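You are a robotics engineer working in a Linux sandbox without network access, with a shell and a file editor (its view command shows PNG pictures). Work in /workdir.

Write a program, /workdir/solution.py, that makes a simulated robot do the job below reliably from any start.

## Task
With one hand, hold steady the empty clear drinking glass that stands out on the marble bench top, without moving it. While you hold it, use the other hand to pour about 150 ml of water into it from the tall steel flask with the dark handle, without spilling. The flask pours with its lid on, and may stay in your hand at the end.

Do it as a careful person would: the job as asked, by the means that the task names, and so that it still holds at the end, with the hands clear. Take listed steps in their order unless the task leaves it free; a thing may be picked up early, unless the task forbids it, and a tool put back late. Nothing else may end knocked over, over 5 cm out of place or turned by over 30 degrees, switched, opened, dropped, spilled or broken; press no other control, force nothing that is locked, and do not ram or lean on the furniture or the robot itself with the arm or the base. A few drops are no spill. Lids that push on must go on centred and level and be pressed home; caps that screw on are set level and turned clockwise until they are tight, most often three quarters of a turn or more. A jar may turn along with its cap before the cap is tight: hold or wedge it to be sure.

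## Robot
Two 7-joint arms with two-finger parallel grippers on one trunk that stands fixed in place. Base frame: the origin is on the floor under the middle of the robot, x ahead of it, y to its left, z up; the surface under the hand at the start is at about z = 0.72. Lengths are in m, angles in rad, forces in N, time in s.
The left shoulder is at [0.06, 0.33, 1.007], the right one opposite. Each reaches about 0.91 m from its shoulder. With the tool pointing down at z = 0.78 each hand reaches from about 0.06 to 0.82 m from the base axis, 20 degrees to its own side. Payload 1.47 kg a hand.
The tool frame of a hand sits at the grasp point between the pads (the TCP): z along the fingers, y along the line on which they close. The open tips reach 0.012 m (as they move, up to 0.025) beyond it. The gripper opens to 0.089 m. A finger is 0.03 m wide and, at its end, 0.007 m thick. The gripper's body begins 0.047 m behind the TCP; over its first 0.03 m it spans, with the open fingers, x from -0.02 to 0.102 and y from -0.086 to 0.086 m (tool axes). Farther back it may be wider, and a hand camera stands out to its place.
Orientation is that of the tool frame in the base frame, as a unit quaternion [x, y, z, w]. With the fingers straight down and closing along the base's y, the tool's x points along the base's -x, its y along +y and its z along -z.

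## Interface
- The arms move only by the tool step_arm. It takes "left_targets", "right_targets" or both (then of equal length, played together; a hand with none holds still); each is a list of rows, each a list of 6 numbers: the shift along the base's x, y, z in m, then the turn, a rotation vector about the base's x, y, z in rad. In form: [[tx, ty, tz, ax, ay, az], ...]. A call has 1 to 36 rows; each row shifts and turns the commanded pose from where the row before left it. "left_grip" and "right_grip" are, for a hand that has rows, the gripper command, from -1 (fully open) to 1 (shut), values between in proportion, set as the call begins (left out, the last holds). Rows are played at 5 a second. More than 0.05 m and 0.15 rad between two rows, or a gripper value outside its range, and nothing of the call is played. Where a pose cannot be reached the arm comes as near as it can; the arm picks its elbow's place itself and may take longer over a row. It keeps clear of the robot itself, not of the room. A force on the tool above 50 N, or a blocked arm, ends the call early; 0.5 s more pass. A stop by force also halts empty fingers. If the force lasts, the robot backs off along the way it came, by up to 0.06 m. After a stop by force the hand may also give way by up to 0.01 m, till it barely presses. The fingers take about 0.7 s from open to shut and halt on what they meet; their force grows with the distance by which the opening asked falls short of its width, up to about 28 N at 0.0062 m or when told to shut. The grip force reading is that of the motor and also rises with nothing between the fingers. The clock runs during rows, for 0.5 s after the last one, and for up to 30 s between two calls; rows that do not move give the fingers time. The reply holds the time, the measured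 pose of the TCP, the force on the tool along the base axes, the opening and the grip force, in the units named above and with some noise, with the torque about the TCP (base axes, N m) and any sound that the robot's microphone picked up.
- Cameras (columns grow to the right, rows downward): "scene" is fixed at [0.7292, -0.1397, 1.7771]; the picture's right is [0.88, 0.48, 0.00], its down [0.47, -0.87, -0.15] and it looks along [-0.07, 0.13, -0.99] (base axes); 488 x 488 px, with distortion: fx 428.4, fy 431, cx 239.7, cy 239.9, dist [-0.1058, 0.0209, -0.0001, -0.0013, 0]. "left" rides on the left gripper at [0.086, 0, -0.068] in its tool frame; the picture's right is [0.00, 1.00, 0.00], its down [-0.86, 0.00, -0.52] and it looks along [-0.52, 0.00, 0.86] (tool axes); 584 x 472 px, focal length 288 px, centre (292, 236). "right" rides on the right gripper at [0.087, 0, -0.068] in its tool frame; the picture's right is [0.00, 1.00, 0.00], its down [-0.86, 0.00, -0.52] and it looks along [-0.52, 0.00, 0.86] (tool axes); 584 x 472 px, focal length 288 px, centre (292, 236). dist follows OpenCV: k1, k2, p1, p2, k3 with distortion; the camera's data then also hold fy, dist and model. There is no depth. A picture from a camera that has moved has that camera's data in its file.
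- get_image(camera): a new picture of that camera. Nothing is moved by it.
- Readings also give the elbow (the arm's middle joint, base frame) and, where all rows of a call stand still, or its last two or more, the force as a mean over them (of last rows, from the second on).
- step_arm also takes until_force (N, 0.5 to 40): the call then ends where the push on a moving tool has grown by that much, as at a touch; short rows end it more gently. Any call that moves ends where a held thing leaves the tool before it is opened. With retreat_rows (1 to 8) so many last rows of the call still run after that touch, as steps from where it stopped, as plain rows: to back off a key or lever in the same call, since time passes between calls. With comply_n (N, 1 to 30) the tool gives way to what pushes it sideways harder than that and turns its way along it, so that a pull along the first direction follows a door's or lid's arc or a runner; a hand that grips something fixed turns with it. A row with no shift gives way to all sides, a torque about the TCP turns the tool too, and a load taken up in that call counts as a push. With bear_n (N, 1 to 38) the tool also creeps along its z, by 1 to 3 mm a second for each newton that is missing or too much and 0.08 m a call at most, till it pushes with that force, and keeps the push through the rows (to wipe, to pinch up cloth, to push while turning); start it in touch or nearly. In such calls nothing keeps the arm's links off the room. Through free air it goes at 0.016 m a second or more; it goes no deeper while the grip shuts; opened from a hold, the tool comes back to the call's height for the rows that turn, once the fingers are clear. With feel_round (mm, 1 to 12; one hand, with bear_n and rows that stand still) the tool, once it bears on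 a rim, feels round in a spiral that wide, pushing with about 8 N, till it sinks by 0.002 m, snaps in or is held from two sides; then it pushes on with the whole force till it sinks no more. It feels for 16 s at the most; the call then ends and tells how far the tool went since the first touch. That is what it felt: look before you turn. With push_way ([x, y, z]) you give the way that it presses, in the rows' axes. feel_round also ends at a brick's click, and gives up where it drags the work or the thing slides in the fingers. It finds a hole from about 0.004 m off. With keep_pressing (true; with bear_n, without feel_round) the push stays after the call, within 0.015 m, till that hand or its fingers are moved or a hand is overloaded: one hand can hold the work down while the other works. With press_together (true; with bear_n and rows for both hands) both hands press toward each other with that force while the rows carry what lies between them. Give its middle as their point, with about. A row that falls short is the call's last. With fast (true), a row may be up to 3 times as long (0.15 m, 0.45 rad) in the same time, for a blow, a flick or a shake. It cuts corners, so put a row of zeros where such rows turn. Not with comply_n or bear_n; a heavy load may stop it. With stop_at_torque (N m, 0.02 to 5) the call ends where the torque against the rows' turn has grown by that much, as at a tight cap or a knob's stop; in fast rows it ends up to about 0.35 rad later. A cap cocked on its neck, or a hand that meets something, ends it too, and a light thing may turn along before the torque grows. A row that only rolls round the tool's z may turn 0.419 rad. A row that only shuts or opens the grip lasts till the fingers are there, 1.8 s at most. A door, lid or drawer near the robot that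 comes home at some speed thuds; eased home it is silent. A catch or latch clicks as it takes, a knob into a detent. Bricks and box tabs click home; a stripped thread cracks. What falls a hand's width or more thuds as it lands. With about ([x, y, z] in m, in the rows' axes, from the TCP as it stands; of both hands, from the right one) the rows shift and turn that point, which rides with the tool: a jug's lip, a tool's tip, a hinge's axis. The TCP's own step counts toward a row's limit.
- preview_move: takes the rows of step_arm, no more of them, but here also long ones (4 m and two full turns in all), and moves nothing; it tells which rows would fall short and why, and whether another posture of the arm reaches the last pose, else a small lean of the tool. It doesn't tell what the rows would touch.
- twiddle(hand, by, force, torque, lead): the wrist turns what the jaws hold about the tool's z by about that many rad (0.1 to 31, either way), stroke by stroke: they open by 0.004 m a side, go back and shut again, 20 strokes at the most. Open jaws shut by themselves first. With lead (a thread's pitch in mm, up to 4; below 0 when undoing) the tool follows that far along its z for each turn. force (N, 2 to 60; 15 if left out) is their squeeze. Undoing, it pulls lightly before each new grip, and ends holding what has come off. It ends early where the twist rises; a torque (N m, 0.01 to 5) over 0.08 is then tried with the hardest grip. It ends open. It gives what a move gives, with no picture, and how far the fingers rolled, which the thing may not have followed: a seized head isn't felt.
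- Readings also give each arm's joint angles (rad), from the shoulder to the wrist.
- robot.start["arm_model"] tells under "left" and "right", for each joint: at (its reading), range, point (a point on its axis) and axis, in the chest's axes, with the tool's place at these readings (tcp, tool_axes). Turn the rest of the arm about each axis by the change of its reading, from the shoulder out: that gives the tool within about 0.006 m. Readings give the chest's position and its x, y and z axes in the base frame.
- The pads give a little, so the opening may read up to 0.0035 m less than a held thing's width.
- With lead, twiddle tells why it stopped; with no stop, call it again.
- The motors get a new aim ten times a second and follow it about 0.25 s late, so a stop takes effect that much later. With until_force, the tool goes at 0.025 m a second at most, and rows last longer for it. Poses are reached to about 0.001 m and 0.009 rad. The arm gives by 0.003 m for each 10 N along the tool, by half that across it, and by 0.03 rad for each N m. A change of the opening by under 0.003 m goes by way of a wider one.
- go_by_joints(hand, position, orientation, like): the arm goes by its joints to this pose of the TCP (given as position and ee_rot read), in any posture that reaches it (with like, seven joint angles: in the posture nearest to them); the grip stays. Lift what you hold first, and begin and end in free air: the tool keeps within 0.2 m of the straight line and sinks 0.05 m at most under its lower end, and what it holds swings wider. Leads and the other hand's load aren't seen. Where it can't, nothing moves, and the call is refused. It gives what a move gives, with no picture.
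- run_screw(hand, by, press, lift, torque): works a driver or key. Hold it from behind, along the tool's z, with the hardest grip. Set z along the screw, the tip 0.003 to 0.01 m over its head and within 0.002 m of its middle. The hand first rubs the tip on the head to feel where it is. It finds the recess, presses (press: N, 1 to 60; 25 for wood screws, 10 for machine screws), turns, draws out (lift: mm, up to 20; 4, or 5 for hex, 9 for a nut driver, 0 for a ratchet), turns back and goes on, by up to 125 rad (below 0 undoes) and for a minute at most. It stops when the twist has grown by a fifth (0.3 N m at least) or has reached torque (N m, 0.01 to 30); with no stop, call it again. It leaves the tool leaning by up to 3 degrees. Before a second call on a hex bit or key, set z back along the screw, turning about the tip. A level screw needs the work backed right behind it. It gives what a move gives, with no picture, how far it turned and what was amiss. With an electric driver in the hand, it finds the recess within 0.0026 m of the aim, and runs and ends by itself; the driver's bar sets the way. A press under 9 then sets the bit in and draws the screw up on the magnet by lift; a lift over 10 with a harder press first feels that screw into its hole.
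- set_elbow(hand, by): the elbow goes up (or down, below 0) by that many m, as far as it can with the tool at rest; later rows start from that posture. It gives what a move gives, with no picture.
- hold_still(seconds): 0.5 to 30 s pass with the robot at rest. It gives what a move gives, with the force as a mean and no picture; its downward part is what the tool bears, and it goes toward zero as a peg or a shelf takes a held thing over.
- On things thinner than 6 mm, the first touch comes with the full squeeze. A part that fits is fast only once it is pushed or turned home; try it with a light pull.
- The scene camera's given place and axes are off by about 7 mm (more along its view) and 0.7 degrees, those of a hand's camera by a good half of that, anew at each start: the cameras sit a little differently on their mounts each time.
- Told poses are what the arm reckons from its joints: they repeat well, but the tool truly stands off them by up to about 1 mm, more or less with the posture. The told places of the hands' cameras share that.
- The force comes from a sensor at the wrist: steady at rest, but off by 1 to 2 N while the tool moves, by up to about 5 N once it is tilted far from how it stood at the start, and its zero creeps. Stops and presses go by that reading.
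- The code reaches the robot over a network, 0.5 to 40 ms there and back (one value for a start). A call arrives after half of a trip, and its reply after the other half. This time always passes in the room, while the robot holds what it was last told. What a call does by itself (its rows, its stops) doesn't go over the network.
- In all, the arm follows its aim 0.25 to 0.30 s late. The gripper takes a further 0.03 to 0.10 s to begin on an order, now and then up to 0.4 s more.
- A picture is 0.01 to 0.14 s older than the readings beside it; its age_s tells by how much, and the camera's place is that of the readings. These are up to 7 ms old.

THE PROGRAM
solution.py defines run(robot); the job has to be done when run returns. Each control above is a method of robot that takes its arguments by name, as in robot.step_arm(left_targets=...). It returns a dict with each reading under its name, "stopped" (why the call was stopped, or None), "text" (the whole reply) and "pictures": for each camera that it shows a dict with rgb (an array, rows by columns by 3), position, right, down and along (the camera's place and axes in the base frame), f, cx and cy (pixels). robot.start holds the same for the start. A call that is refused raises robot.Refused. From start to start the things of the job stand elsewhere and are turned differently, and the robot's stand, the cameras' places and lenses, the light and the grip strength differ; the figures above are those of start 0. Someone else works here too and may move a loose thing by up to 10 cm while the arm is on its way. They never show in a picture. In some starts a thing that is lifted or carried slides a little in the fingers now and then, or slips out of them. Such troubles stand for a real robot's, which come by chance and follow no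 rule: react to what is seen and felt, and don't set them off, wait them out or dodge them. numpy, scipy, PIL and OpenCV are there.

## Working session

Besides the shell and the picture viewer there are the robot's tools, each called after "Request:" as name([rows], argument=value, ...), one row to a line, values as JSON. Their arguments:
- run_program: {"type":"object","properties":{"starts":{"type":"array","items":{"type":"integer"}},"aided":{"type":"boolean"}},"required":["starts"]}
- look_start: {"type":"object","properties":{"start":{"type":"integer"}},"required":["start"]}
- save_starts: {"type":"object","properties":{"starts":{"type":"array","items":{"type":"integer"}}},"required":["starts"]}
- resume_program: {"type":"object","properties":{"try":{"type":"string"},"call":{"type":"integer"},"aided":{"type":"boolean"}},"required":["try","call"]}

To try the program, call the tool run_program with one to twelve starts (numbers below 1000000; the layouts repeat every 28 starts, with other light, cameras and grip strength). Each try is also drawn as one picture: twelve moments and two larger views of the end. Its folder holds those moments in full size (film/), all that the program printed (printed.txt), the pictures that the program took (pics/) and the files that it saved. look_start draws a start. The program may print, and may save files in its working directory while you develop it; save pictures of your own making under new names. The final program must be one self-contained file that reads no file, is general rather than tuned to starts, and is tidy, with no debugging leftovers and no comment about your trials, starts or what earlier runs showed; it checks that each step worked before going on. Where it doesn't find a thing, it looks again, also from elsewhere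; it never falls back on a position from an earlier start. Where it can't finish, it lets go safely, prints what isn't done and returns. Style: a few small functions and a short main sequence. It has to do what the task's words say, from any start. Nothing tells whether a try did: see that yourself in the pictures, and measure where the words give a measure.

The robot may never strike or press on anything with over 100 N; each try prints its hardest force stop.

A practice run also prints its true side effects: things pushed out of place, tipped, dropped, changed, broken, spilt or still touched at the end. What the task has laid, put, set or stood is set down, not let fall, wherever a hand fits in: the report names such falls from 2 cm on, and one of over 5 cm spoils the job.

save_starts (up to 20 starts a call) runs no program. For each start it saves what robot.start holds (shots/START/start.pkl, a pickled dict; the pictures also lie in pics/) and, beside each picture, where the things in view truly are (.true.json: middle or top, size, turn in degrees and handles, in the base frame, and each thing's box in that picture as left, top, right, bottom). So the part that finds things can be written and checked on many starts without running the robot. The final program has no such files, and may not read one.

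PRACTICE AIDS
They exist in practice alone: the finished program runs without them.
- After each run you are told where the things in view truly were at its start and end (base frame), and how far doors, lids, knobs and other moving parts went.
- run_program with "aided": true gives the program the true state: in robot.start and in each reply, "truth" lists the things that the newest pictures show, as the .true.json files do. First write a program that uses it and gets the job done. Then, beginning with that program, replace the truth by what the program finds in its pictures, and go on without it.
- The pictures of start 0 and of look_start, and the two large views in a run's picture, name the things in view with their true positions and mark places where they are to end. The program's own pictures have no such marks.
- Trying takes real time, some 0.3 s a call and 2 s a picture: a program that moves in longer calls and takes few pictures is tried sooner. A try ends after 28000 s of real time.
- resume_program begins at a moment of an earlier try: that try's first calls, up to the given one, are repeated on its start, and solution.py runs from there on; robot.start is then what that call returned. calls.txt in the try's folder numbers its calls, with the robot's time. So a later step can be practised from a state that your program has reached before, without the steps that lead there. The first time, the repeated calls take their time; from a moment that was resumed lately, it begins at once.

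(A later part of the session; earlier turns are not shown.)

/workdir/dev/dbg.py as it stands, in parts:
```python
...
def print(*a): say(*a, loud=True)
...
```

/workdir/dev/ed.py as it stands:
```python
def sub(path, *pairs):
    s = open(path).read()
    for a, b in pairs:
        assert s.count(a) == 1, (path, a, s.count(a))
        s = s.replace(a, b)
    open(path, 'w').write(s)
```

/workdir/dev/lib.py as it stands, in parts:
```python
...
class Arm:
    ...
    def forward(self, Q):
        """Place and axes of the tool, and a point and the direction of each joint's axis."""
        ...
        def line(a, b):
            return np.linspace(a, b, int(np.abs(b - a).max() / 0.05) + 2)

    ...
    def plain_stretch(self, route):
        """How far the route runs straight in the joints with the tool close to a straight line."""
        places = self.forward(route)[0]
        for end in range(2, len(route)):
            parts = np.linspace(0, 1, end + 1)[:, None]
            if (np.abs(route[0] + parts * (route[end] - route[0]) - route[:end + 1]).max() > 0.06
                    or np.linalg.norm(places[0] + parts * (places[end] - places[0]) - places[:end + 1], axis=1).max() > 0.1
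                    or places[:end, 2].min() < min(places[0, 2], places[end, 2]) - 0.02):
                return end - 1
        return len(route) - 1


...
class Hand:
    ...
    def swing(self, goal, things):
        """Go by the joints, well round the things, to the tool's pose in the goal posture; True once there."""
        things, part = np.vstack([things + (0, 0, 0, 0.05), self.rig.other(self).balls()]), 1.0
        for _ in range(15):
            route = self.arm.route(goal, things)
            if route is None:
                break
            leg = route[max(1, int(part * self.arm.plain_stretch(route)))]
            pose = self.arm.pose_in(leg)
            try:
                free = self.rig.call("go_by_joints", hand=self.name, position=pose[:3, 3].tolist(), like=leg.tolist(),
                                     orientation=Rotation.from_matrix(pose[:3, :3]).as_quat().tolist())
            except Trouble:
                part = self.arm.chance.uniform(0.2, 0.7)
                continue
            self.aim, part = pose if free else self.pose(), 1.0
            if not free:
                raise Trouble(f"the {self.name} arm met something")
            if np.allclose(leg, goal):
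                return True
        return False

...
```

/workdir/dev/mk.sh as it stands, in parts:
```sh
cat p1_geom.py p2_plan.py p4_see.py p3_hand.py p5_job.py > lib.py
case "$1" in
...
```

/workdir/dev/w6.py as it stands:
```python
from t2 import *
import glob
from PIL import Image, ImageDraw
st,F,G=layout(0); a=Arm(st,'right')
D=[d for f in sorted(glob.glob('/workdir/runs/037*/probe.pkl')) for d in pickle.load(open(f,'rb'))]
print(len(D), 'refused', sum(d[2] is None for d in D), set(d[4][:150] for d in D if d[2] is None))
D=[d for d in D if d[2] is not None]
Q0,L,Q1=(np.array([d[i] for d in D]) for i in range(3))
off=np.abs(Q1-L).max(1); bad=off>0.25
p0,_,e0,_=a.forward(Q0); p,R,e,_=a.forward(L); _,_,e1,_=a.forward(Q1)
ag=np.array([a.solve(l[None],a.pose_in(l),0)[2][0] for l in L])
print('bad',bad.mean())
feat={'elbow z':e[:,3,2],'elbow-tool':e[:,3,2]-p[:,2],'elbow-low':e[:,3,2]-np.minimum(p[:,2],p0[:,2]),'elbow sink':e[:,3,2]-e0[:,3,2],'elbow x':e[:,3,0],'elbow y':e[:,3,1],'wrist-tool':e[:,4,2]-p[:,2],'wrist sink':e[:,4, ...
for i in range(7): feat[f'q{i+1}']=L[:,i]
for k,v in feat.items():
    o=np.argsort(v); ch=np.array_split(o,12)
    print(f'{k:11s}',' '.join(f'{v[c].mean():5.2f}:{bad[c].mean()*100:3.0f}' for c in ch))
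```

```bash
cd /workdir/dev; export OMP_NUM_THREADS=1 OPENBLAS_NUM_THREADS=1; cat >> w6.py <<'EOF'
import cv2
def scatter(x,y,xr,yr,name):
    im=np.full((500,600,3),255,np.uint8)
    P=lambda a,b:(int((a-xr[0])/(xr[1]-xr[0])*600),int(500-(b-yr[0])/(yr[1]-yr[0])*500))
    for t in np.arange(np.ceil(xr[0]*20)/20,xr[1],0.05): cv2.line(im,P(t,yr[0]),P(t,yr[1]),(220,220,220)); cv2.putText(im,f'{t:.2f}',(P(t,0)[0]-12,495),0,0.35,(0,0,0))
    for t in np.arange(np.ceil(yr[0]*20)/20,yr[1],0.05): cv2.line(im,P(xr[0],t),P(xr[1],t),(220,220,220)); cv2.putText(im,f'{t:.2f}',(2,P(0,t)[1]),0,0.35,(0,0,0))
    for k in np.argsort(bad): cv2.circle(im,P(x[k],y[k]),3 if bad[k] else 2,((0,0,255) if off[k]>1 else (0,160,255)) if bad[k] else (200,120,0),-1)
    cv2.putText(im,name,(60,15),0,0.5,(0,0,0)); return im
A=scatter(feat['elbow sink'],feat['elbow-low'],(-0.2,0.12),(-0.3,0.2),'x sink, y elbow-low')
B=scatter(feat['elbow sink'],feat['elbow z'],(-0.2,0.12),(1.0,1.33),'x sink, y elbow z')
cv2.imwrite('sc.png',np.hstack([A,B]))
for k in np.where(bad&(feat['elbow sink']>-0.05))[0]: print(f'{off[k]:.2f}',L[k],Q1[k],f'ag {ag[k]:.3f} gap {feat["gap"][k]:.2f} sink {feat["elbow sink"][k]:.3f}',e[k,3],e1[k,3],p[k])
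EOF
python3 w6.py | tail -n +21
```

```text
0.36 [-1.36 -0.75  1.16  1.63 -1.69 -0.24  0.86] [-1.07 -0.39  1.23  1.72 -1.72  0.13  0.54] ag 0.011 gap 0.07 sink -0.015 [ 0.07 -0.14  1.24] [ 0.06 -0.22  1.29] [ 0.64 -0.08  1.33]
0.26 [-1.38 -0.86  1.29  1.76 -1.58  0.21  0.69] [-1.29 -0.6   1.42  1.77 -1.76  0.45  0.64] ag 0.050 gap 0.05 sink -0.047 [ 0.07 -0.11  1.21] [ 0.07 -0.16  1.25] [ 0.67 -0.12  1.3 ]
0.34 [-1.43 -0.86  1.23  1.87 -0.51  1.07  1.5 ] [-1.29 -0.55  1.31  1.84 -0.85  1.27  1.71] ag 0.104 gap 0.06 sink -0.047 [ 0.08 -0.12  1.21] [ 0.07 -0.18  1.26] [ 0.54 -0.39  1.24]
1.80 [-0.85 -0.05 -0.02  1.97 -1.01 -0.76  1.15] [ 0.64  0.41 -1.82  1.89 -0.94 -1.07  1.52] ag 0.059 gap 0.19 sink 0.001 [ 0.08 -0.36  1.3 ] [ 0.17 -0.31  1.28] [ 0.55 -0.63  1.33]
0.36 [ 0.29 -1.21 -0.71  2.61  1.07  0.48 -1.84] [-0.07 -0.96 -0.58  2.57  1.38  0.82 -2.  ] ag 0.093 gap 0.10 sink -0.007 [-0.18 -0.44  1.15] [-0.16 -0.34  1.21] [ 0.41 -0.47  1.25]
3.08 [-0.58  0.18  0.03  1.91 -1.24 -1.14  2.88] [ 0.46 -0.32 -0.7   2.13  1.82  0.7  -0.2 ] ag 0.091 gap 0.21 sink -0.001 [ 0.15 -0.39  1.29] [ 0.03 -0.39  1.3 ] [ 0.62 -0.4   1.24]
0.26 [ 0.71 -0.05  0.03  1.98 -1.28  2.52  0.32] [ 0.97 -0.04 -0.22  1.98 -1.28  2.53  0.33] ag 0.159 gap 0.14 sink 0.000 [ 0.09 -0.3   1.3 ] [ 0.09 -0.31  1.3 ] [ 0.35 -0.33  1.25]
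0.32 [ 1.61 -0.07 -0.45  1.54 -1.39  1.69 -0.4 ] [ 1.29 -0.06 -0.15  1.54 -1.37  1.68 -0.4 ] ag 0.106 gap 0.20 sink 0.015 [ 0.08 -0.3   1.3 ] [ 0.08 -0.3   1.3 ] [ 0.46 -0.05  1.36]
0.43 [ 0.91  0.   -0.24  1.61 -1.27  1.54  0.25] [ 0.47 -0.    0.2   1.62 -1.27  1.54  0.25] ag 0.115 gap 0.20 sink 0.001 [ 0.1 -0.3  1.3] [ 0.1 -0.3  1.3] [ 0.58 -0.22  1.29]
0.49 [ 0.9   0.93  0.64  0.11 -2.39  2.38  0.63] [ 0.74  0.66  0.53  0.6  -1.96  2.48  0.9 ] ag 0.026 gap 0.17 sink -0.038 [ 0.2  -0.11  1.15] [ 0.2  -0.17  1.21] [ 0.48 -0.15  1.36]
0.31 [ 0.05  0.73  0.12  0.18 -1.89  2.66  1.17] [-0.01  0.54  0.22  0.49 -1.72  2.7   1.41] ag 0.017 gap 0.08 sink -0.011 [ 0.29 -0.31  1.19] [ 0.25 -0.32  1.23] [ 0.36 -0.49  1.38]
0.31 [ 0.88  0.6   0.53  0.42 -1.55  2.7  -0.04] [ 0.79  0.61  0.84  0.46 -1.76  2.76 -0.02] ag 0.009 gap 0.11 sink -0.001 [ 0.17 -0.16  1.22] [ 0.17 -0.16  1.23] [ 0.39 -0.13  1.32]
0.28 [-0.28  1.02  0.    0.16 -1.74  2.78 -0.37] [-0.33  0.84  0.19  0.44 -1.63  2.83 -0.09] ag 0.016 gap 0.07 sink 0.014 [ 0.33 -0.41  1.11] [ 0.3  -0.4   1.16] [ 0.37 -0.58  1.26]
0.30 [ 0.49  1.09  1.44  0.39 -0.6   0.57  1.52] [ 0.51  1.04  1.19  0.4  -0.3   0.55  1.45] ag 0.002 gap 0.22 sink 0.010 [ 0.27 -0.16  1.14] [ 0.27 -0.16  1.14] [0.63 0.26 1.34]
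0.57 [-0.25  1.05  2.02  1.33  1.41 -0.57  2.04] [-0.42  0.48  1.45  1.48  1.61 -0.01  2.56] ag 0.030 gap 0.25 sink 0.057 [ 0.31 -0.34  1.17] [ 0.21 -0.34  1.26] [0.61 0.1  1.31]
3.30 [-1.2  -0.11  1.75  1.94  1.46 -1.31  1.53] [ 0.23 -0.48  0.21  2.26 -1.68  1.16 -1.77] ag 0.036 gap 0.17 sink -0.002 [ 0.09 -0.27  1.3 ] [-0.03 -0.34  1.29] [ 0.53 -0.31  1.3 ]
0.45 [ 0.87 -0.93 -0.99  2.24 -1.23 -0.26 -0.17] [ 0.5  -0.53 -0.94  2.12 -1.39 -0.68  0.28] ag 0.033 gap 0.22 sink -0.042 [-0.05 -0.52  1.21] [-0.02 -0.43  1.28] [ 0.51 -0.43  1.37]
0.81 [-0.35 -1.34  0.7   2.83  1.18  0.18 -1.06] [ 0.35 -0.83  0.4   2.63  1.76 -0.61 -1.88] ag 0.054 gap 0.04 sink 0.011 [-0.19 -0.2   1.11] [-0.12 -0.37  1.24] [ 0.41 -0.26  1.21]
1.08 [-0.88 -0.48  1.7   1.54  2.09 -0.67  0.8 ] [ 0.2   0.36  1.27  1.58  1.26 -1.34  0.92] ag 0.049 gap 0.07 sink -0.032 [ 0.01 -0.19  1.26] [ 0.16 -0.26  1.28] [0.47 0.05 1.31]
1.15 [ 0.59  0.9   0.48  0.85  0.29 -0.43  0.49] [ 0.53  1.11  1.47  0.6   0.47 -0.47 -0.66] ag 0.040 gap 0.25 sink -0.000 [ 0.26 -0.17  1.15] [ 0.26 -0.15  1.13] [0.69 0.21 1.3 ]
0.59 [ 0.39  1.09  1.28  0.71  0.46 -1.21 -0.61] [ 0.72  1.18  1.04  0.12  0.63 -0.97 -0.76] ag 0.029 gap 0.19 sink -0.001 [ 0.29 -0.18  1.13] [ 0.24 -0.11  1.09] [ 0.74 -0.04  1.25]
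0.26 [ 0.35  1.08  0.82  0.32  0.84 -1.3  -1.17] [ 0.28  0.96  0.62  0.59  1.02 -1.32 -1.02] ag 0.010 gap 0.17 sink 0.019 [ 0.31 -0.2   1.11] [ 0.31 -0.23  1.14] [ 0.74 -0.28  1.25]
0.84 [ 0.77  0.78  1.07  0.77  1.15 -0.7  -1.1 ] [ 1.09  0.74  0.22  0.51  2.   -0.5  -1.37] ag 0.018 gap 0.19 sink -0.004 [ 0.19 -0.14  1.2 ] [ 0.16 -0.12  1.19] [0.5  0.29 1.33]
0.55 [ 1.3   0.52 -0.07  1.07  1.76 -0.71 -1.6 ] [ 1.59  0.59 -0.62  1.    2.21 -0.57 -1.78] ag 0.033 gap 0.11 sink -0.016 [ 0.11 -0.15  1.24] [ 0.09 -0.13  1.23] [0.47 0.24 1.27]
0.27 [ 2.05 -0.84 -2.66  0.45  1.03  0.85 -1.92] [ 1.97 -0.85 -2.39  0.5   0.8   0.79 -1.9 ] ag 0.010 gap 0.12 sink 0.022 [ 0.2  -0.54  1.17] [ 0.19 -0.54  1.17] [ 0.61 -0.87  1.39]
0.40 [ 1.23 -1.6  -0.68  1.46 -1.43  0.94 -0.81] [ 1.02 -1.39 -0.97  1.49 -1.03  0.68 -0.92] ag 0.103 gap 0.19 sink -0.022 [-0.01 -0.62  1.04] [-0.05 -0.59  1.09] [ 0.38 -0.89  1.36]
0.27 [ 0.54  0.18 -0.94  1.41  2.28 -0.24 -2.14] [ 0.61  0.17 -0.99  1.48  2.01 -0.23 -1.87] ag 0.014 gap 0.12 sink 0.037 [ 0.15 -0.32  1.29] [ 0.15 -0.32  1.29] [ 0.63 -0.63  1.33]
0.27 [ 1.2  -0.06 -0.68  1.66  0.94  1.23  0.8 ] [ 0.93 -0.06 -0.41  1.67  0.95  1.24  0.8 ] ag 0.084 gap 0.22 sink 0.043 [ 0.1  -0.32  1.3 ] [ 0.1  -0.32  1.3 ] [0.44 0.07 1.24]
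1.52 [ 0.15  0.42  0.52  1.04  1.74 -0.83 -1.45] [ 0.91  0.54 -1.    0.88  3.02 -0.59 -2.09] ag 0.039 gap 0.22 sink 0.008 [ 0.21 -0.28  1.26] [ 0.2  -0.22  1.24] [ 0.72 -0.22  1.32]
0.42 [-0.1  -0.02  0.18  1.62 -1.13  0.38 -0.82] [ 0.32 -0.02 -0.23  1.62 -1.13  0.39 -0.82] ag 0.066 gap 0.24 sink -0.000 [ 0.11 -0.33  1.3 ] [ 0.11 -0.33  1.3 ] [ 0.71 -0.3   1.35]
0.82 [ 1.64 -1.19 -0.89  1.2   0.82 -1.   -2.39] [ 1.38 -0.55 -1.71  1.42  1.13 -0.45 -1.58] ag 0.064 gap 0.21 sink -0.013 [ 0.12 -0.59  1.15] [ 0.08 -0.5   1.25] [ 0.49 -0.9   1.33]
0.30 [ 1.12 -0.75 -1.54  1.56  1.28  0.07 -1.41] [ 1.15 -0.55 -1.76  1.53  1.57  0.26 -1.49] ag 0.047 gap 0.21 sink -0.030 [ 0.02 -0.53  1.22] [ 0.04 -0.5   1.25] [ 0.51 -0.88  1.27]
0.77 [ 1.71 -1.24 -0.78  2.27  1.6  -0.13 -2.63] [ 0.93 -0.69 -0.6   2.33  1.81  0.62 -2.4 ] ag 0.008 gap 0.17 sink -0.026 [ 0.13 -0.59  1.14] [-0.01 -0.47  1.26] [ 0.5  -0.15  1.29]
0.27 [-0.62  0.01  0.04  1.59 -1.68  1.33  2.57] [-0.35  0.02 -0.23  1.59 -1.67  1.32  2.57] ag 0.119 gap 0.26 sink 0.000 [ 0.11 -0.36  1.3 ] [ 0.11 -0.36  1.3 ] [ 0.39 -0.81  1.38]
0.35 [ 0.51  1.08 -0.06  0.22  0.44  0.22  1.82] [0.47 0.89 0.14 0.56 0.39 0.06 1.7 ] ag 0.020 gap 0.18 sink -0.010 [ 0.31 -0.2   1.1 ] [ 0.29 -0.21  1.15] [0.8  0.06 1.35]
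0.31 [-0.19  0.77  0.43  1.05  0.28 -0.24  1.96] [-0.2   0.78  0.53  1.01  0.52 -0.24  1.66] ag 0.047 gap 0.10 sink 0.006 [ 0.3  -0.35  1.19] [ 0.3  -0.35  1.18] [ 0.89 -0.34  1.26]
0.34 [ 0.    1.02 -0.37  0.34  1.83  0.8   2.15] [-0.05  1.   -0.03  0.35  1.53  0.73  2.13] ag 0.002 gap 0.07 sink -0.021 [ 0.34 -0.35  1.12] [ 0.33 -0.35  1.12] [ 0.89 -0.27  1.31]
```

View /workdir/dev/sc.png

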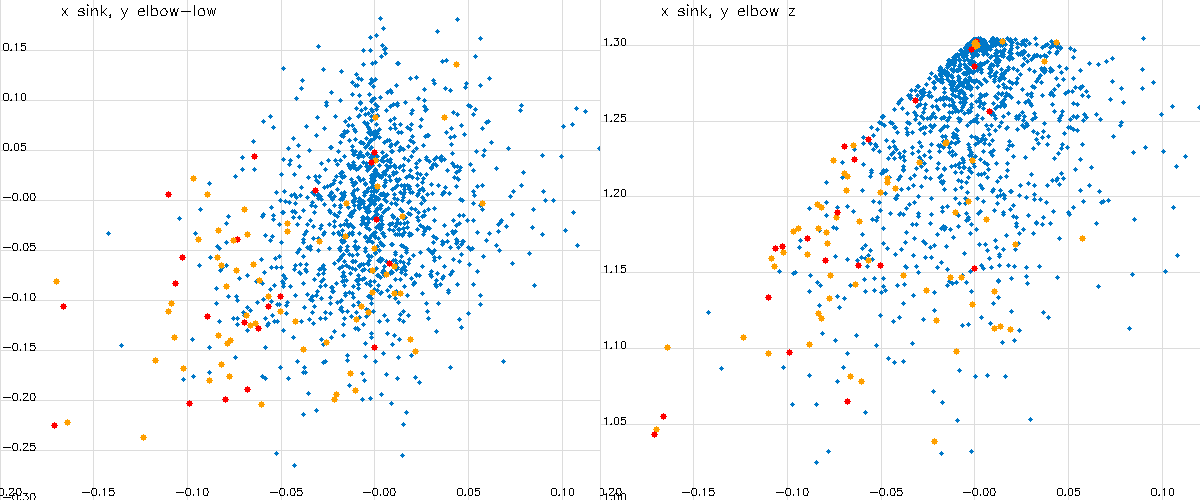

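```bash
cd /workdir/dev; export OMP_NUM_THREADS=1 OPENBLAS_NUM_THREADS=1; python3 - <<'EOF'
from ed import sub
sub('p1_geom.py',
 ('''        """How far the route runs straight in the joints with the tool close to a straight line."""
        places = self.forward(route)[0]
''','''        """How far the route runs straight in the joints, the tool near a straight line and the elbow hardly sinking."""
        places, _, points, _ = self.forward(route)
'''),
 ('''                    or places[:end, 2].min() < min(places[0, 2], places[end, 2]) - 0.02):
''','''                    or places[:end, 2].min() < min(places[0, 2], places[end, 2]) - 0.02
                    or points[end, 3, 2] < points[0, 3, 2] - 0.035):
'''))
sub('p3_hand.py',("        for _ in range(15):\n            route","        for _ in range(25):\n            route"))
EOF
sh mk.sh dev; awk 'length>125' lib.py; python3 w4.py 0 > o0.txt & python3 w4.py 1 > o1.txt; wait; sort -n o0.txt o1.txt | grep -o '\[[eU][^]]*\]\|NOROUTE[^ ]*' | awk '{print $(NF-1)}' | cut -d/ -f2 | sort -n | uniq -c; grep -c NOROUTE o0.txt o1.txt
```

```text
      3 1
     22 2
     14 3
     16 4
      6 5
      8 6
      2 7
      2 8
o0.txt:0
o1.txt:0
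```

Request:
run_program(starts=[2056,2065,2046,2063,2053,2054,2048,2050,2060,2068,2047,2051])

```text
start 2056: the program ran to its end; ended at 439 s after 254 calls; force stops 0; side effects: none; picture: runs/038_start2056/film.png
truly, at the start (base frame, m): drinking glass middle [0.719, 0.081, 0.79], turned -90.0 degrees; steel flask middle [0.833, -0.154, 0.866], turned 55.0 degrees
truly, at the end (base frame, m): drinking glass middle [0.719, 0.082, 0.79], turned -90.0 degrees; steel flask middle [0.428, -0.201, 0.866], turned -14.0 degrees; flask lid middle [0.413, -0.197, 1.012], turned -14.0 degrees; white tray middle [0.73, 0.088, 0.729], turned -90.0 degrees
[81] !! step_arm stopped in row 23 (left hand): the arm was blocked; the commanded pose is now the measured []
[141] swing right False off 0.48 [ 1.28 -1.19 -1.3   1.66  0.38  1.42 -1.35]
[141] travel right False off 0.60
[169] swing right False off 1.00 [-1.85  1.23  1.87  1.66  0.33  1.41 -1.32]
[169] travel right False off 1.00
[439] Poured about 138 ml.
worst miss 5; plans: Shiftl0.45 Shiftl0.45 Fetchr0.52 Fetchr0.86 Shiftl0.71 Fetchr0.87

start 2065: the program ran to its end; ended at 205 s after 122 calls; force stops 0; side effects: none; picture: runs/038_start2065/film.png
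truly, at the start (base frame, m): drinking glass middle [0.736, -0.117, 0.79], turned -90.0 degrees; steel flask middle [0.66, -0.349, 0.866], turned -74.0 degrees; flask lid middle [0.656, -0.334, 1.012], turned -74.0 degrees
truly, at the end (base frame, m): drinking glass middle [0.735, -0.118, 0.79], turned -90.0 degrees; steel flask middle [0.657, -0.342, 0.866], turned -76.0 degrees; flask lid middle [0.653, -0.327, 1.012], turned -76.0 degrees; white tray middle [0.747, -0.11, 0.729], turned -90.0 degrees
[78] spot glass False (0.712,-0.111,0.724,y-0,t0.0)
[116] free way 120 planned 105
[205] Poured about 146 ml.
worst miss 3; plans: Fetchr0.52 Fetchr0.45

start 2046: the program ran to its end; ended at 200 s after 141 calls; force stops 0; side effects: none; picture: runs/038_start2046/film.png
truly, at the start (base frame, m): drinking glass middle [0.786, 0.131, 0.79], turned -90.0 degrees; steel flask middle [0.758, -0.174, 0.866], turned -148.0 degrees; flask lid middle [0.771, -0.166, 1.012], turned -148.0 degrees
truly, at the end (base frame, m): drinking glass middle [0.786, 0.131, 0.79], turned -90.0 degrees; steel flask middle [0.732, -0.207, 0.866], turned -150.0 degrees; flask lid middle [0.745, -0.199, 1.012], turned -150.0 degrees; white tray middle [0.797, 0.138, 0.729], turned -90.0 degrees
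[40] swing right False off 0.56 [ 1.7   1.32 -1.91  1.64 -0.08  0.99  1.2 ]
[40] travel right False off 0.63
[200] Poured about 141 ml.
worst miss 4; plans: Fetchr0.76 Fetchr0.69

start 2063: the program ran to its end; ended at 261 s after 160 calls; force stops 0; side effects: none; picture: runs/038_start2063/film.png
truly, at the start (base frame, m): drinking glass middle [0.773, 0.031, 0.79], turned -90.0 degrees; steel flask middle [0.611, -0.27, 0.866], turned -87.0 degrees; flask lid middle [0.61, -0.254, 1.012], turned -87.0 degrees
truly, at the end (base frame, m): drinking glass middle [0.772, 0.03, 0.79], turned -90.0 degrees; steel flask middle [0.742, -0.205, 0.866], turned -91.0 degrees; flask lid middle [0.742, -0.189, 1.012], turned -91.0 degrees; white tray middle [0.784, 0.038, 0.729], turned -90.0 degrees
[27] !! set_elbow  []
[27] elbow right off 0.78 -> 2.62 goal [ 0.68 -1.27 -0.86  2.76 -1.78  0.4   1.02] was [-0.1  -0.76 -0.41  2.81 -1.25 -0.37  0.82] elbows [[-0.109, -0.333, 1.252], [0.186, -0.112, 1.166], [-0.125, -0.
[133] spot glass False (0.776,0.033,0.724,y-0,t0.0)
[261] Poured about 138 ml.
worst miss 4; plans: Shiftr0.55 Shiftr0.58 Shiftr0.59 Fetchr0.71

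start 2053: the program ran to its end; ended at 415 s after 273 calls; force stops 0; side effects: none; picture: runs/038_start2053/film.png
truly, at the start (base frame, m): drinking glass middle [0.608, 0.031, 0.79], turned -90.0 degrees; steel flask middle [0.785, -0.258, 0.866], turned 55.0 degrees
truly, at the end (base frame, m): drinking glass middle [0.608, 0.031, 0.79], turned -90.0 degrees; steel flask middle [0.433, -0.201, 0.866], turned -15.0 degrees; flask lid middle [0.418, -0.197, 1.012], turned -15.0 degrees; white tray middle [0.619, 0.038, 0.729], turned -90.0 degrees
[102] swing right False off 0.53 [ 1.3  -1.28 -1.25  1.64  0.28  1.41 -1.28]
[102] travel right False off 0.65
[128] swing right False off 0.42 [-1.87  1.18  1.83  1.63  0.39  1.44 -1.36]
[128] travel right False off 0.54
[222] swing right False off 0.80 [ 1.29 -1.37 -1.1   2.04  0.22  1.03 -1.21]
[222] travel right False off 0.91
[246] swing right False off 0.17 [-1.85  1.37  2.04  2.04  0.22  1.03 -1.21]
[246] travel right False off 0.25
[415] Poured about 146 ml.
worst miss 4; plans: Shiftr0.68 Fetchr0.66 Fetchr0.66 Shiftl0.69 Fetchr0.74 Fetchr0.74 Fetchr0.71

start 2054: the program ran to its end; ended at 362 s after 238 calls; force stops 0; side effects: none; picture: runs/038_start2054/film.png
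truly, at the start (base frame, m): drinking glass middle [0.536, 0.081, 0.79], turned -90.0 degrees; steel flask middle [0.567, -0.316, 0.866], turned 44.0 degrees; flask lid middle [0.556, -0.327, 1.012], turned 44.0 degrees; white tray middle [0.547, 0.088, 0.729], turned -90.0 degrees
truly, at the end (base frame, m): drinking glass middle [0.536, 0.082, 0.79], turned -90.0 degrees; steel flask middle [0.43, -0.2, 0.866], turned -15.0 degrees; flask lid middle [0.415, -0.196, 1.012], turned -15.0 degrees; white tray middle [0.547, 0.088, 0.729], turned -90.0 degrees
[103] swing right False off 0.47 [ 1.27 -1.18 -1.32  1.64  0.39  1.43 -1.36]
[103] travel right False off 0.58
[128] swing right False off 0.35 [-1.81  1.35  1.94  1.65  0.2   1.38 -1.22]
[128] travel right False off 0.48
[362] Poured about 158 ml.
worst miss 4; plans: Shiftl0.68 Fetchr0.65 Fetchr0.63 Shiftr0.79 Fetchr0.82

start 2048: the program ran to its end; ended at 244 s after 149 calls; force stops 0; side effects: none; picture: runs/038_start2048/film.png
truly, at the start (base frame, m): drinking glass middle [0.511, 0.081, 0.79], turned -90.0 degrees; steel flask middle [0.664, -0.286, 0.866], turned -177.0 degrees; flask lid middle [0.679, -0.285, 1.012], turned -177.0 degrees; white tray middle [0.522, 0.088, 0.729], turned -90.0 degrees
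truly, at the end (base frame, m): drinking glass middle [0.511, 0.081, 0.79], turned -90.0 degrees; steel flask middle [0.65, -0.37, 0.866], turned 176.0 degrees; flask lid middle [0.666, -0.371, 1.012], turned 176.0 degrees; white tray middle [0.522, 0.088, 0.729], turned -90.0 degrees
[244] Poured about 158 ml.
worst miss 3; plans: Shiftr0.67 Fetchr0.76

start 2050: the program ran to its end; ended at 412 s after 247 calls; force stops 0; side effects: none; picture: runs/038_start2050/film.png
truly, at the start (base frame, m): drinking glass middle [0.643, 0.081, 0.79], turned -90.0 degrees; steel flask middle [0.628, -0.168, 0.866], turned 114.0 degrees; flask lid middle [0.634, -0.182, 1.012], turned 114.0 degrees
truly, at the end (base frame, m): drinking glass middle [0.643, 0.08, 0.79], turned -91.0 degrees; steel flask middle [0.483, -0.455, 0.866], turned 158.0 degrees; flask lid middle [0.497, -0.461, 1.012], turned 158.0 degrees; white tray middle [0.654, 0.088, 0.729], turned -90.0 degrees
[176] slide 18.5 m0.98 w 0.0104
[196] Trouble: the flask has slipped in the fingers.
[216] slide 23.9 m1.26 w 0.01
[412] Poured about 146 ml.
worst miss 5; plans: Shiftr0.70 Fetchr0.63 Fetchr0.34

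start 2060: the program ran to its end; ended at 296 s after 191 calls; force stops 0; side effects: none; picture: runs/038_start2060/film.png
truly, at the start (base frame, m): drinking glass middle [0.686, 0.041, 0.79], turned -90.0 degrees; steel flask middle [0.7, -0.232, 0.866], turned 41.0 degrees; flask lid middle [0.688, -0.242, 1.012], turned 41.0 degrees
truly, at the end (base frame, m): drinking glass middle [0.686, 0.042, 0.79], turned -90.0 degrees; steel flask middle [0.508, -0.199, 0.866], turned -15.0 degrees; flask lid middle [0.493, -0.195, 1.012], turned -15.0 degrees; white tray middle [0.697, 0.048, 0.729], turned -90.0 degrees
[104] swing right False off 0.46 [ 1.44 -1.18 -1.24  1.84  0.36  1.07 -1.35]
[104] travel right False off 0.57
[296] Poured about 138 ml.
worst miss 3; plans: Shiftl0.75 Fetchr0.74 Fetchr0.72

start 2068: the program ran to its end; ended at 303 s after 177 calls; force stops 0; side effects: none; picture: runs/038_start2068/film.png
truly, at the start (base frame, m): drinking glass middle [0.67, 0.031, 0.79], turned -90.0 degrees; steel flask middle [0.644, -0.332, 0.866], turned -74.0 degrees; flask lid middle [0.64, -0.317, 1.012], turned -74.0 degrees
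truly, at the end (base frame, m): drinking glass middle [0.67, 0.03, 0.79], turned -91.0 degrees; steel flask middle [0.652, -0.324, 0.866], turned -78.0 degrees; flask lid middle [0.648, -0.309, 1.012], turned -78.0 degrees; white tray middle [0.681, 0.038, 0.729], turned -90.0 degrees
[91] slide 21.8 m1.10 w 0.0099
[96] slide 25.9 m1.11 w 0.0099
[100] Trouble: the flask has slipped in the fingers.
[303] Poured about 142 ml.
worst miss 4; plans: Fetchr0.70 Fetchr0.65

start 2047: the program ran to its end; ended at 180 s after 123 calls; force stops 0; side effects: none; picture: runs/038_start2047/film.png
truly, at the start (base frame, m): drinking glass middle [0.686, 0.015, 0.79], turned -90.0 degrees; steel flask middle [0.689, -0.267, 0.866], turned -64.0 degrees; flask lid middle [0.682, -0.253, 1.012], turned -64.0 degrees
truly, at the end (base frame, m): drinking glass middle [0.686, 0.015, 0.79], turned -90.0 degrees; steel flask middle [0.689, -0.258, 0.866], turned -66.0 degrees; flask lid middle [0.683, -0.244, 1.012], turned -66.0 degrees; white tray middle [0.697, 0.022, 0.729], turned -90.0 degrees
[180] Poured about 145 ml.
worst miss 3; plans: Fetchr0.76

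start 2051: the program ran to its end; ended at 182 s after 123 calls; force stops 0; side effects: none; picture: runs/038_start2051/film.png
truly, at the start (base frame, m): drinking glass middle [0.736, 0.071, 0.79], turned -90.0 degrees; steel flask middle [0.678, -0.246, 0.866], turned -72.0 degrees; flask lid middle [0.673, -0.231, 1.012], turned -72.0 degrees
truly, at the end (base frame, m): drinking glass middle [0.735, 0.071, 0.79], turned -90.0 degrees; steel flask middle [0.678, -0.243, 0.866], turned -73.0 degrees; flask lid middle [0.673, -0.228, 1.012], turned -73.0 degrees; white tray middle [0.747, 0.078, 0.729], turned -90.0 degrees
[182] Poured about 143 ml.
worst miss 3; plans: Fetchr0.87
```

```bash
cd /workdir; grep -E "\] (  leg|swing|travel|elbow|plan |  holds)" runs/038_start2060/verbose.txt | sed -n 8,50p | cut -c1-150;  grep -E "\] (  leg|swing|travel|elbow|plan |  holds)" runs/038_start2046/verbose.txt | sed -n 6,42p | cut -c1-150; grep -E "\] (  leg|swing|travel|elbow|plan |  holds|!!)" runs/038_start2063/verbose.txt | sed -n 6,42p | cut -c1-330
```

```text
[20]   leg left off 0.04 [ 0.75 -0.16 -0.86  1.5   0.38  1.38 -2.1 ] [0.57 0.32 1.26]
[23]   leg left off 0.10 [ 1.97 -0.04 -1.46  1.78  1.33  0.34 -1.45] [0.63 0.01 1.25]
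[23] swing left True off 0.10 [ 1.97 -0.04 -1.46  1.78  1.33  0.34 -1.45]
[24] travel left True off 0.02
[24]   holds up True Shift left 0.82 (0.500,-0.200,0.720,y-15,t0.0) sweep -56 was Shift left 0.75 (0.500,-0.200,0.720,y-15,t0.0) sweep -56
[75] plan Fetch right 0.74 way 105 0s
[80]   leg left off 0.05 [ 0.29 -0.   -0.67  1.18  0.68  2.04 -2.05] [0.47 0.32 1.3 ]
[82]   leg left off 0.04 [ 0.03 -0.21 -0.54  1.35 -0.12  1.98 -2.47] [0.35 0.55 1.26]
[82] swing left True off 0.04 [ 0.03 -0.21 -0.54  1.35 -0.12  1.98 -2.47]
[82] travel left True off 0.04
[83]   leg right off 0.00 [ 0.65 -0.65 -0.76  1.6  -0.    1.65 -2.08] [ 0.4  -0.46  1.29]
[84]   leg right off 0.22 [ 0.9  -0.82 -0.91  1.68  0.11  1.47 -1.85] [ 0.44 -0.44  1.3 ]
[85]   leg right off 0.20 [ 0.95 -0.82 -1.02  1.72  0.34  1.37 -1.8 ] [ 0.46 -0.43  1.3 ]
[86]   leg right off 0.24 [ 1.   -0.82 -1.11  1.75  0.48  1.33 -1.75] [ 0.48 -0.42  1.3 ]
[87]   leg right off 0.29 [ 1.05 -0.79 -1.19  1.76  0.6   1.33 -1.72] [ 0.49 -0.41  1.29]
[88]   leg right off 0.17 [ 1.05 -0.7  -1.26  1.76  0.74  1.39 -1.74] [ 0.5  -0.41  1.29]
[89]   leg right off 0.16 [ 1.1  -0.71 -1.3   1.77  0.75  1.39 -1.7 ] [ 0.5  -0.4   1.28]
[90]   leg right off 0.17 [ 1.16 -0.74 -1.32  1.78  0.74  1.37 -1.65] [ 0.51 -0.39  1.27]
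[91]   leg right off 0.26 [ 1.22 -0.76 -1.36  1.78  0.74  1.36 -1.63] [ 0.52 -0.38  1.26]
[92]   leg right off 0.15 [ 1.24 -0.7  -1.42  1.78  0.8   1.41 -1.64] [ 0.52 -0.37  1.25]
[92]   leg right off 0.15 [ 1.29 -0.74 -1.42  1.79  0.76  1.37 -1.61] [ 0.53 -0.37  1.24]
[93]   leg right off 0.16 [ 1.33 -0.79 -1.42  1.79  0.72  1.34 -1.58] [ 0.53 -0.36  1.23]
[94]   leg right off 0.16 [ 1.36 -0.83 -1.41  1.8   0.68  1.31 -1.55] [ 0.54 -0.36  1.23]
[95]   leg right off 0.18 [ 1.37 -0.86 -1.4   1.8   0.67  1.29 -1.54] [ 0.54 -0.35  1.23]
[96]   leg right off 0.14 [ 1.39 -0.86 -1.41  1.8   0.67  1.28 -1.54] [ 0.54 -0.35  1.23]
[97]   leg right off 0.18 [ 1.4  -0.9  -1.39  1.8   0.63  1.25 -1.51] [ 0.54 -0.35  1.23]
[97]   leg right off 0.18 [ 1.4  -0.91 -1.39  1.8   0.63  1.25 -1.51] [ 0.54 -0.35  1.23]
[98]   leg right off 0.18 [ 1.41 -0.91 -1.39  1.8   0.63  1.25 -1.51] [ 0.55 -0.35  1.23]
[99]   leg right off 0.18 [ 1.41 -0.91 -1.39  1.8   0.63  1.25 -1.51] [ 0.55 -0.35  1.23]
[100]   leg right off 0.18 [ 1.41 -0.91 -1.39  1.8   0.63  1.25 -1.51] [ 0.55 -0.35  1.23]
[100]   leg right off 0.18 [ 1.41 -0.91 -1.39  1.8   0.63  1.25 -1.51] [ 0.55 -0.35  1.23]
[101]   leg right off 0.18 [ 1.41 -0.91 -1.39  1.8   0.63  1.25 -1.51] [ 0.55 -0.35  1.23]
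[102]   leg right off 0.18 [ 1.41 -0.91 -1.39  1.8   0.63  1.25 -1.51] [ 0.55 -0.35  1.23]
[103]   leg right off 0.18 [ 1.41 -0.91 -1.39  1.8   0.63  1.25 -1.51] [ 0.55 -0.35  1.23]
[104]   leg right off 0.18 [ 1.41 -0.91 -1.39  1.8   0.63  1.25 -1.51] [ 0.55 -0.35  1.23]
[104] swing right False off 0.46 [ 1.44 -1.18 -1.24  1.84  0.36  1.07 -1.35]
[104] travel right False off 0.57
[104] plan Fetch right 0.72 way 105 0s
[107]   leg right off 0.01 [ 0.14 -0.07 -0.08  1.51  0.52  1.07 -1.36] [ 0.62 -0.21  1.3 ]
[110]   leg right off 0.03 [-0.99  0.33  0.99  1.37  0.53  1.07 -1.18] [ 0.69 -0.32  1.23]
[111]   leg right off 0.01 [-1.32  0.61  1.44  1.47  0.43  1.17 -1.26] [ 0.65 -0.31  1.21]
[112]   leg right off 0.01 [-1.43  0.79  1.59  1.59  0.4   1.13 -1.28] [ 0.63 -0.32  1.2 ]
[113]   leg right off 0.09 [-1.52  0.94  1.7   1.68  0.37  1.1  -1.29] [ 0.61 -0.33  1.2 ]
[8] travel left True off 0.01
[8] plan Fetch right 0.76 way 105 0s
[18]   leg right off 0.06 [ 0.85  0.32 -1.23  1.3   0.07  1.24 -0.71] [ 0.64 -0.46  1.23]
[19]   leg right off 0.04 [ 0.82  0.55 -1.38  1.33 -0.03  1.15 -0.36] [ 0.64 -0.54  1.21]
[20]   leg right off 0.06 [ 1.04  0.73 -1.49  1.41 -0.07  1.11  0.06] [ 0.67 -0.45  1.18]
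[21]   leg right off 0.04 [ 1.24  0.88 -1.59  1.48 -0.12  1.08  0.43] [ 0.67 -0.37  1.18]
[23]   leg right off 0.31 [ 1.39  1.01 -1.68  1.53 -0.13  1.05  0.71] [ 0.66 -0.3   1.2 ]
[24]   leg right off 0.10 [ 1.48  0.94 -1.62  1.55 -0.34  1.08  0.97] [ 0.65 -0.27  1.2 ]
[24]   leg right off 0.12 [ 1.55  1.   -1.66  1.58 -0.33  1.07  1.08] [ 0.63 -0.24  1.21]
[26]   leg right off 0.33 [ 1.6   1.05 -1.7   1.59 -0.33  1.06  1.16] [ 0.62 -0.22  1.22]
[26]   leg right off 0.19 [ 1.64  0.97 -1.64  1.59 -0.46  1.11  1.29] [ 0.61 -0.2   1.22]
[27]   leg right off 0.19 [ 1.66  0.99 -1.65  1.6  -0.46  1.12  1.33] [ 0.61 -0.2   1.22]
[28]   leg right off 0.58 [ 1.67  1.   -1.66  1.61 -0.46  1.13  1.36] [ 0.6  -0.19  1.22]
[29]   leg right off 0.01 [ 1.58  0.72 -1.33  1.57 -0.8   1.33  1.53] [ 0.61 -0.2   1.19]
[30]   leg right off 0.00 [ 1.61  0.87 -1.48  1.59 -0.61  1.25  1.45] [ 0.61 -0.21  1.18]
[31]   leg right off 0.21 [ 1.64  1.03 -1.63  1.61 -0.42  1.16  1.36] [ 0.61 -0.2   1.19]
[32]   leg right off 0.18 [ 1.66  1.02 -1.63  1.61 -0.45  1.16  1.38] [ 0.6 -0.2  1.2]
[32]   leg right off 0.19 [ 1.67  1.01 -1.64  1.6  -0.45  1.16  1.39] [ 0.6  -0.19  1.21]
[34]   leg right off 0.54 [ 1.67  1.01 -1.65  1.6  -0.45  1.15  1.4 ] [ 0.6  -0.19  1.21]
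[34]   leg right off 0.01 [ 1.59  0.76 -1.36  1.57 -0.75  1.33  1.55] [ 0.61 -0.2   1.18]
[35]   leg right off 0.19 [ 1.62  0.91 -1.51  1.59 -0.56  1.23  1.45] [ 0.61 -0.2   1.18]
[36]   leg right off 0.19 [ 1.62  0.92 -1.51  1.59 -0.56  1.24  1.45] [ 0.61 -0.21  1.18]
[37]   leg right off 0.22 [ 1.62  0.91 -1.51  1.59 -0.56  1.23  1.45] [ 0.61 -0.21  1.18]
[38]   leg right off 0.01 [ 1.61  0.89 -1.48  1.59 -0.59  1.25  1.47] [ 0.61 -0.21  1.18]
[38]   leg right off 0.21 [ 1.64  1.04 -1.63  1.61 -0.41  1.16  1.37] [ 0.61 -0.2   1.19]
[39]   leg right off 0.21 [ 1.66  1.04 -1.65  1.61 -0.43  1.15  1.39] [ 0.6 -0.2  1.2]
[40]   leg right off 0.19 [ 1.67  1.02 -1.65  1.61 -0.45  1.15  1.4 ] [ 0.6  -0.19  1.21]
[40] swing right False off 0.56 [ 1.7   1.32 -1.91  1.64 -0.08  0.99  1.2 ]
[40] travel right False off 0.63
[40] plan Fetch right 0.69 way 90 0s
[42]   leg right off 0.01 [ 1.51  0.55 -1.19  1.57 -1.03  1.45  1.61] [ 0.61 -0.24  1.22]
[44]   leg right off 0.03 [ 1.36  0.33 -0.7   1.55 -1.34  1.63  1.8 ] [ 0.59 -0.15  1.25]
[44] swing right True off 0.03 [ 1.36  0.33 -0.7   1.55 -1.34  1.63  1.8 ]
[45] travel right True off 0.03
[45]   holds up True Fetch right 0.69 way 90 was Fetch right 0.69 way 90
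[82]   leg left off 0.20 [ 0.52  0.07 -0.34  1.26 -0.09  1.57 -1.88] [0.57 0.25 1.23]
[84]   leg left off 0.01 [ 0.51  0.16 -0.45  1.29 -0.4   1.14 -1.7 ] [0.68 0.34 1.26]
[7] travel left True off 0.04
[7] plan Shift right 0.55 (0.580,-0.280,0.720,y-75,t0.0) sweep 12 5s
[18]   leg right off 0.03 [ 0.44 -0.68 -0.56  1.89 -0.62  1.39 -1.2 ] [ 0.41 -0.56  1.24]
[20]   leg right off 0.04 [ 0.54 -0.87 -0.58  2.14 -0.89  1.03 -0.41] [ 0.46 -0.53  1.25]
[21]   leg right off 0.05 [ 0.63 -1.01 -0.6   2.35 -1.1   0.74  0.2 ] [ 0.48 -0.46  1.25]
[22]   leg right off 0.18 [ 0.71 -1.12 -0.61  2.49 -1.26  0.55  0.65] [ 0.47 -0.39  1.25]
[23]   leg right off 0.21 [ 0.74 -1.16 -0.63  2.53 -1.33  0.5   0.79] [ 0.47 -0.36  1.25]
[23] swing right True off 0.21 [ 0.74 -1.16 -0.63  2.53 -1.33  0.5   0.79]
[27] !! set_elbow  []
[27] elbow right off 0.78 -> 2.62 goal [ 0.68 -1.27 -0.86  2.76 -1.78  0.4   1.02] was [-0.1  -0.76 -0.41  2.81 -1.25 -0.37  0.82] elbows [[-0.109, -0.333, 1.252], [0.186, -0.112, 1.166], [-0.125, -0.53, 1.127]] tool moved [ 0.  0. -0.]
[27] travel right True off 2.62
[27]   holds up False None was Shift right 0.55 (0.580,-0.280,0.720,y-75,t0.0) sweep 12
[27] plan Shift right 0.58 (0.660,-0.200,0.720,y-105,t0.0) sweep -19 14s
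[37]   leg right off 0.05 [-1.61 -0.85  0.54  2.29 -1.46 -1.3   1.71] [ 0.47 -0.35  1.25]
[37] swing right True off 0.05 [-1.61 -0.85  0.54  2.29 -1.46 -1.3   1.71]
[38] travel right True off 0.09
[38]   holds up False None was Shift right 0.58 (0.660,-0.200,0.720,y-105,t0.0) sweep -19
[38] plan Shift right 0.59 (0.740,-0.200,0.720,y-90,t0.0) sweep -4 4s
[46]   leg right off 0.11 [-1.68 -0.89  0.57  2.28 -1.43 -1.35  1.72] [ 0.47 -0.35  1.25]
[46] swing right True off 0.11 [-1.68 -0.89  0.57  2.28 -1.43 -1.35  1.72]
[48] elbow right off 0.14 -> 0.04 goal [-1.68 -0.96  0.71  2.68 -1.21 -1.38  1.37] was [-1.53 -0.88  0.64  2.7  -1.24 -1.26  1.32] elbows [[0.084, -0.13, 1.226], [0.108, -0.119, 1.212], [0.117, -0.117, 1.207]] tool moved [-0. -0.  0.]
[48] travel right True off 0.04
[48]   holds up True Shift right 0.59 (0.740,-0.200,0.720,y-90,t0.0) sweep -4 was Shift right 0.59 (0.740,-0.200,0.720,y-90,t0.0) sweep -4
[82] !! step_arm stopped in row 17 (right hand): the force on the tool changed by as much as was asked; the []
[95] plan Fetch right 0.71 way 75 0s
[98]   leg right off 0.09 [-1.12 -0.68  0.59  2.19 -1.43 -0.7   1.8 ] [ 0.55 -0.28  1.27]
[99]   leg right off 0.11 [-1.32 -0.82  0.71  2.27 -1.18 -0.85  1.69] [ 0.55 -0.27  1.27]
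[100]   leg right off 0.11 [-1.49 -0.92  0.8   2.33 -0.99 -0.97  1.6 ] [ 0.56 -0.29  1.27]
[101]   leg right off 0.24 [-1.57 -0.96  0.85  2.35 -0.9  -1.02  1.56] [ 0.57 -0.3   1.26]
[102]   leg right off 0.11 [-1.53 -0.92  0.85  2.37 -0.86 -0.99  1.47] [ 0.57 -0.3   1.26]
[103]   leg right off 0.11 [-1.62 -0.98  0.87  2.36 -0.86 -1.06  1.54] [ 0.57 -0.3   1.26]
[104]   leg right off 0.26 [-1.67 -1.02  0.89  2.36 -0.86 -1.1   1.58] [ 0.57 -0.31  1.25]
[104] swing right True off 0.26 [-1.67 -1.02  0.89  2.36 -0.86 -1.1   1.58]
[106] elbow right off 0.33 -> 0.03 goal [-1.76 -1.21  1.19  2.55 -0.47 -1.22  1.47] was [-1.64 -0.93  1.25  2.59 -0.39 -1.11  1.13] elbows [[0.124, -0.108, 1.195], [0.156, -0.078, 1.134], [0.159, -0.077, 1.128]] tool moved [ 0. -0. -0.]
[106] travel right True off 0.03
[106]   holds up True Fetch right 0.71 way 75 was Fetch right 0.71 way 75
[145]   leg left off 0.12 [-0.45 -0.16  0.4   1.7   0.91  1.01  1.01] [0.62 0.21 1.28]
```

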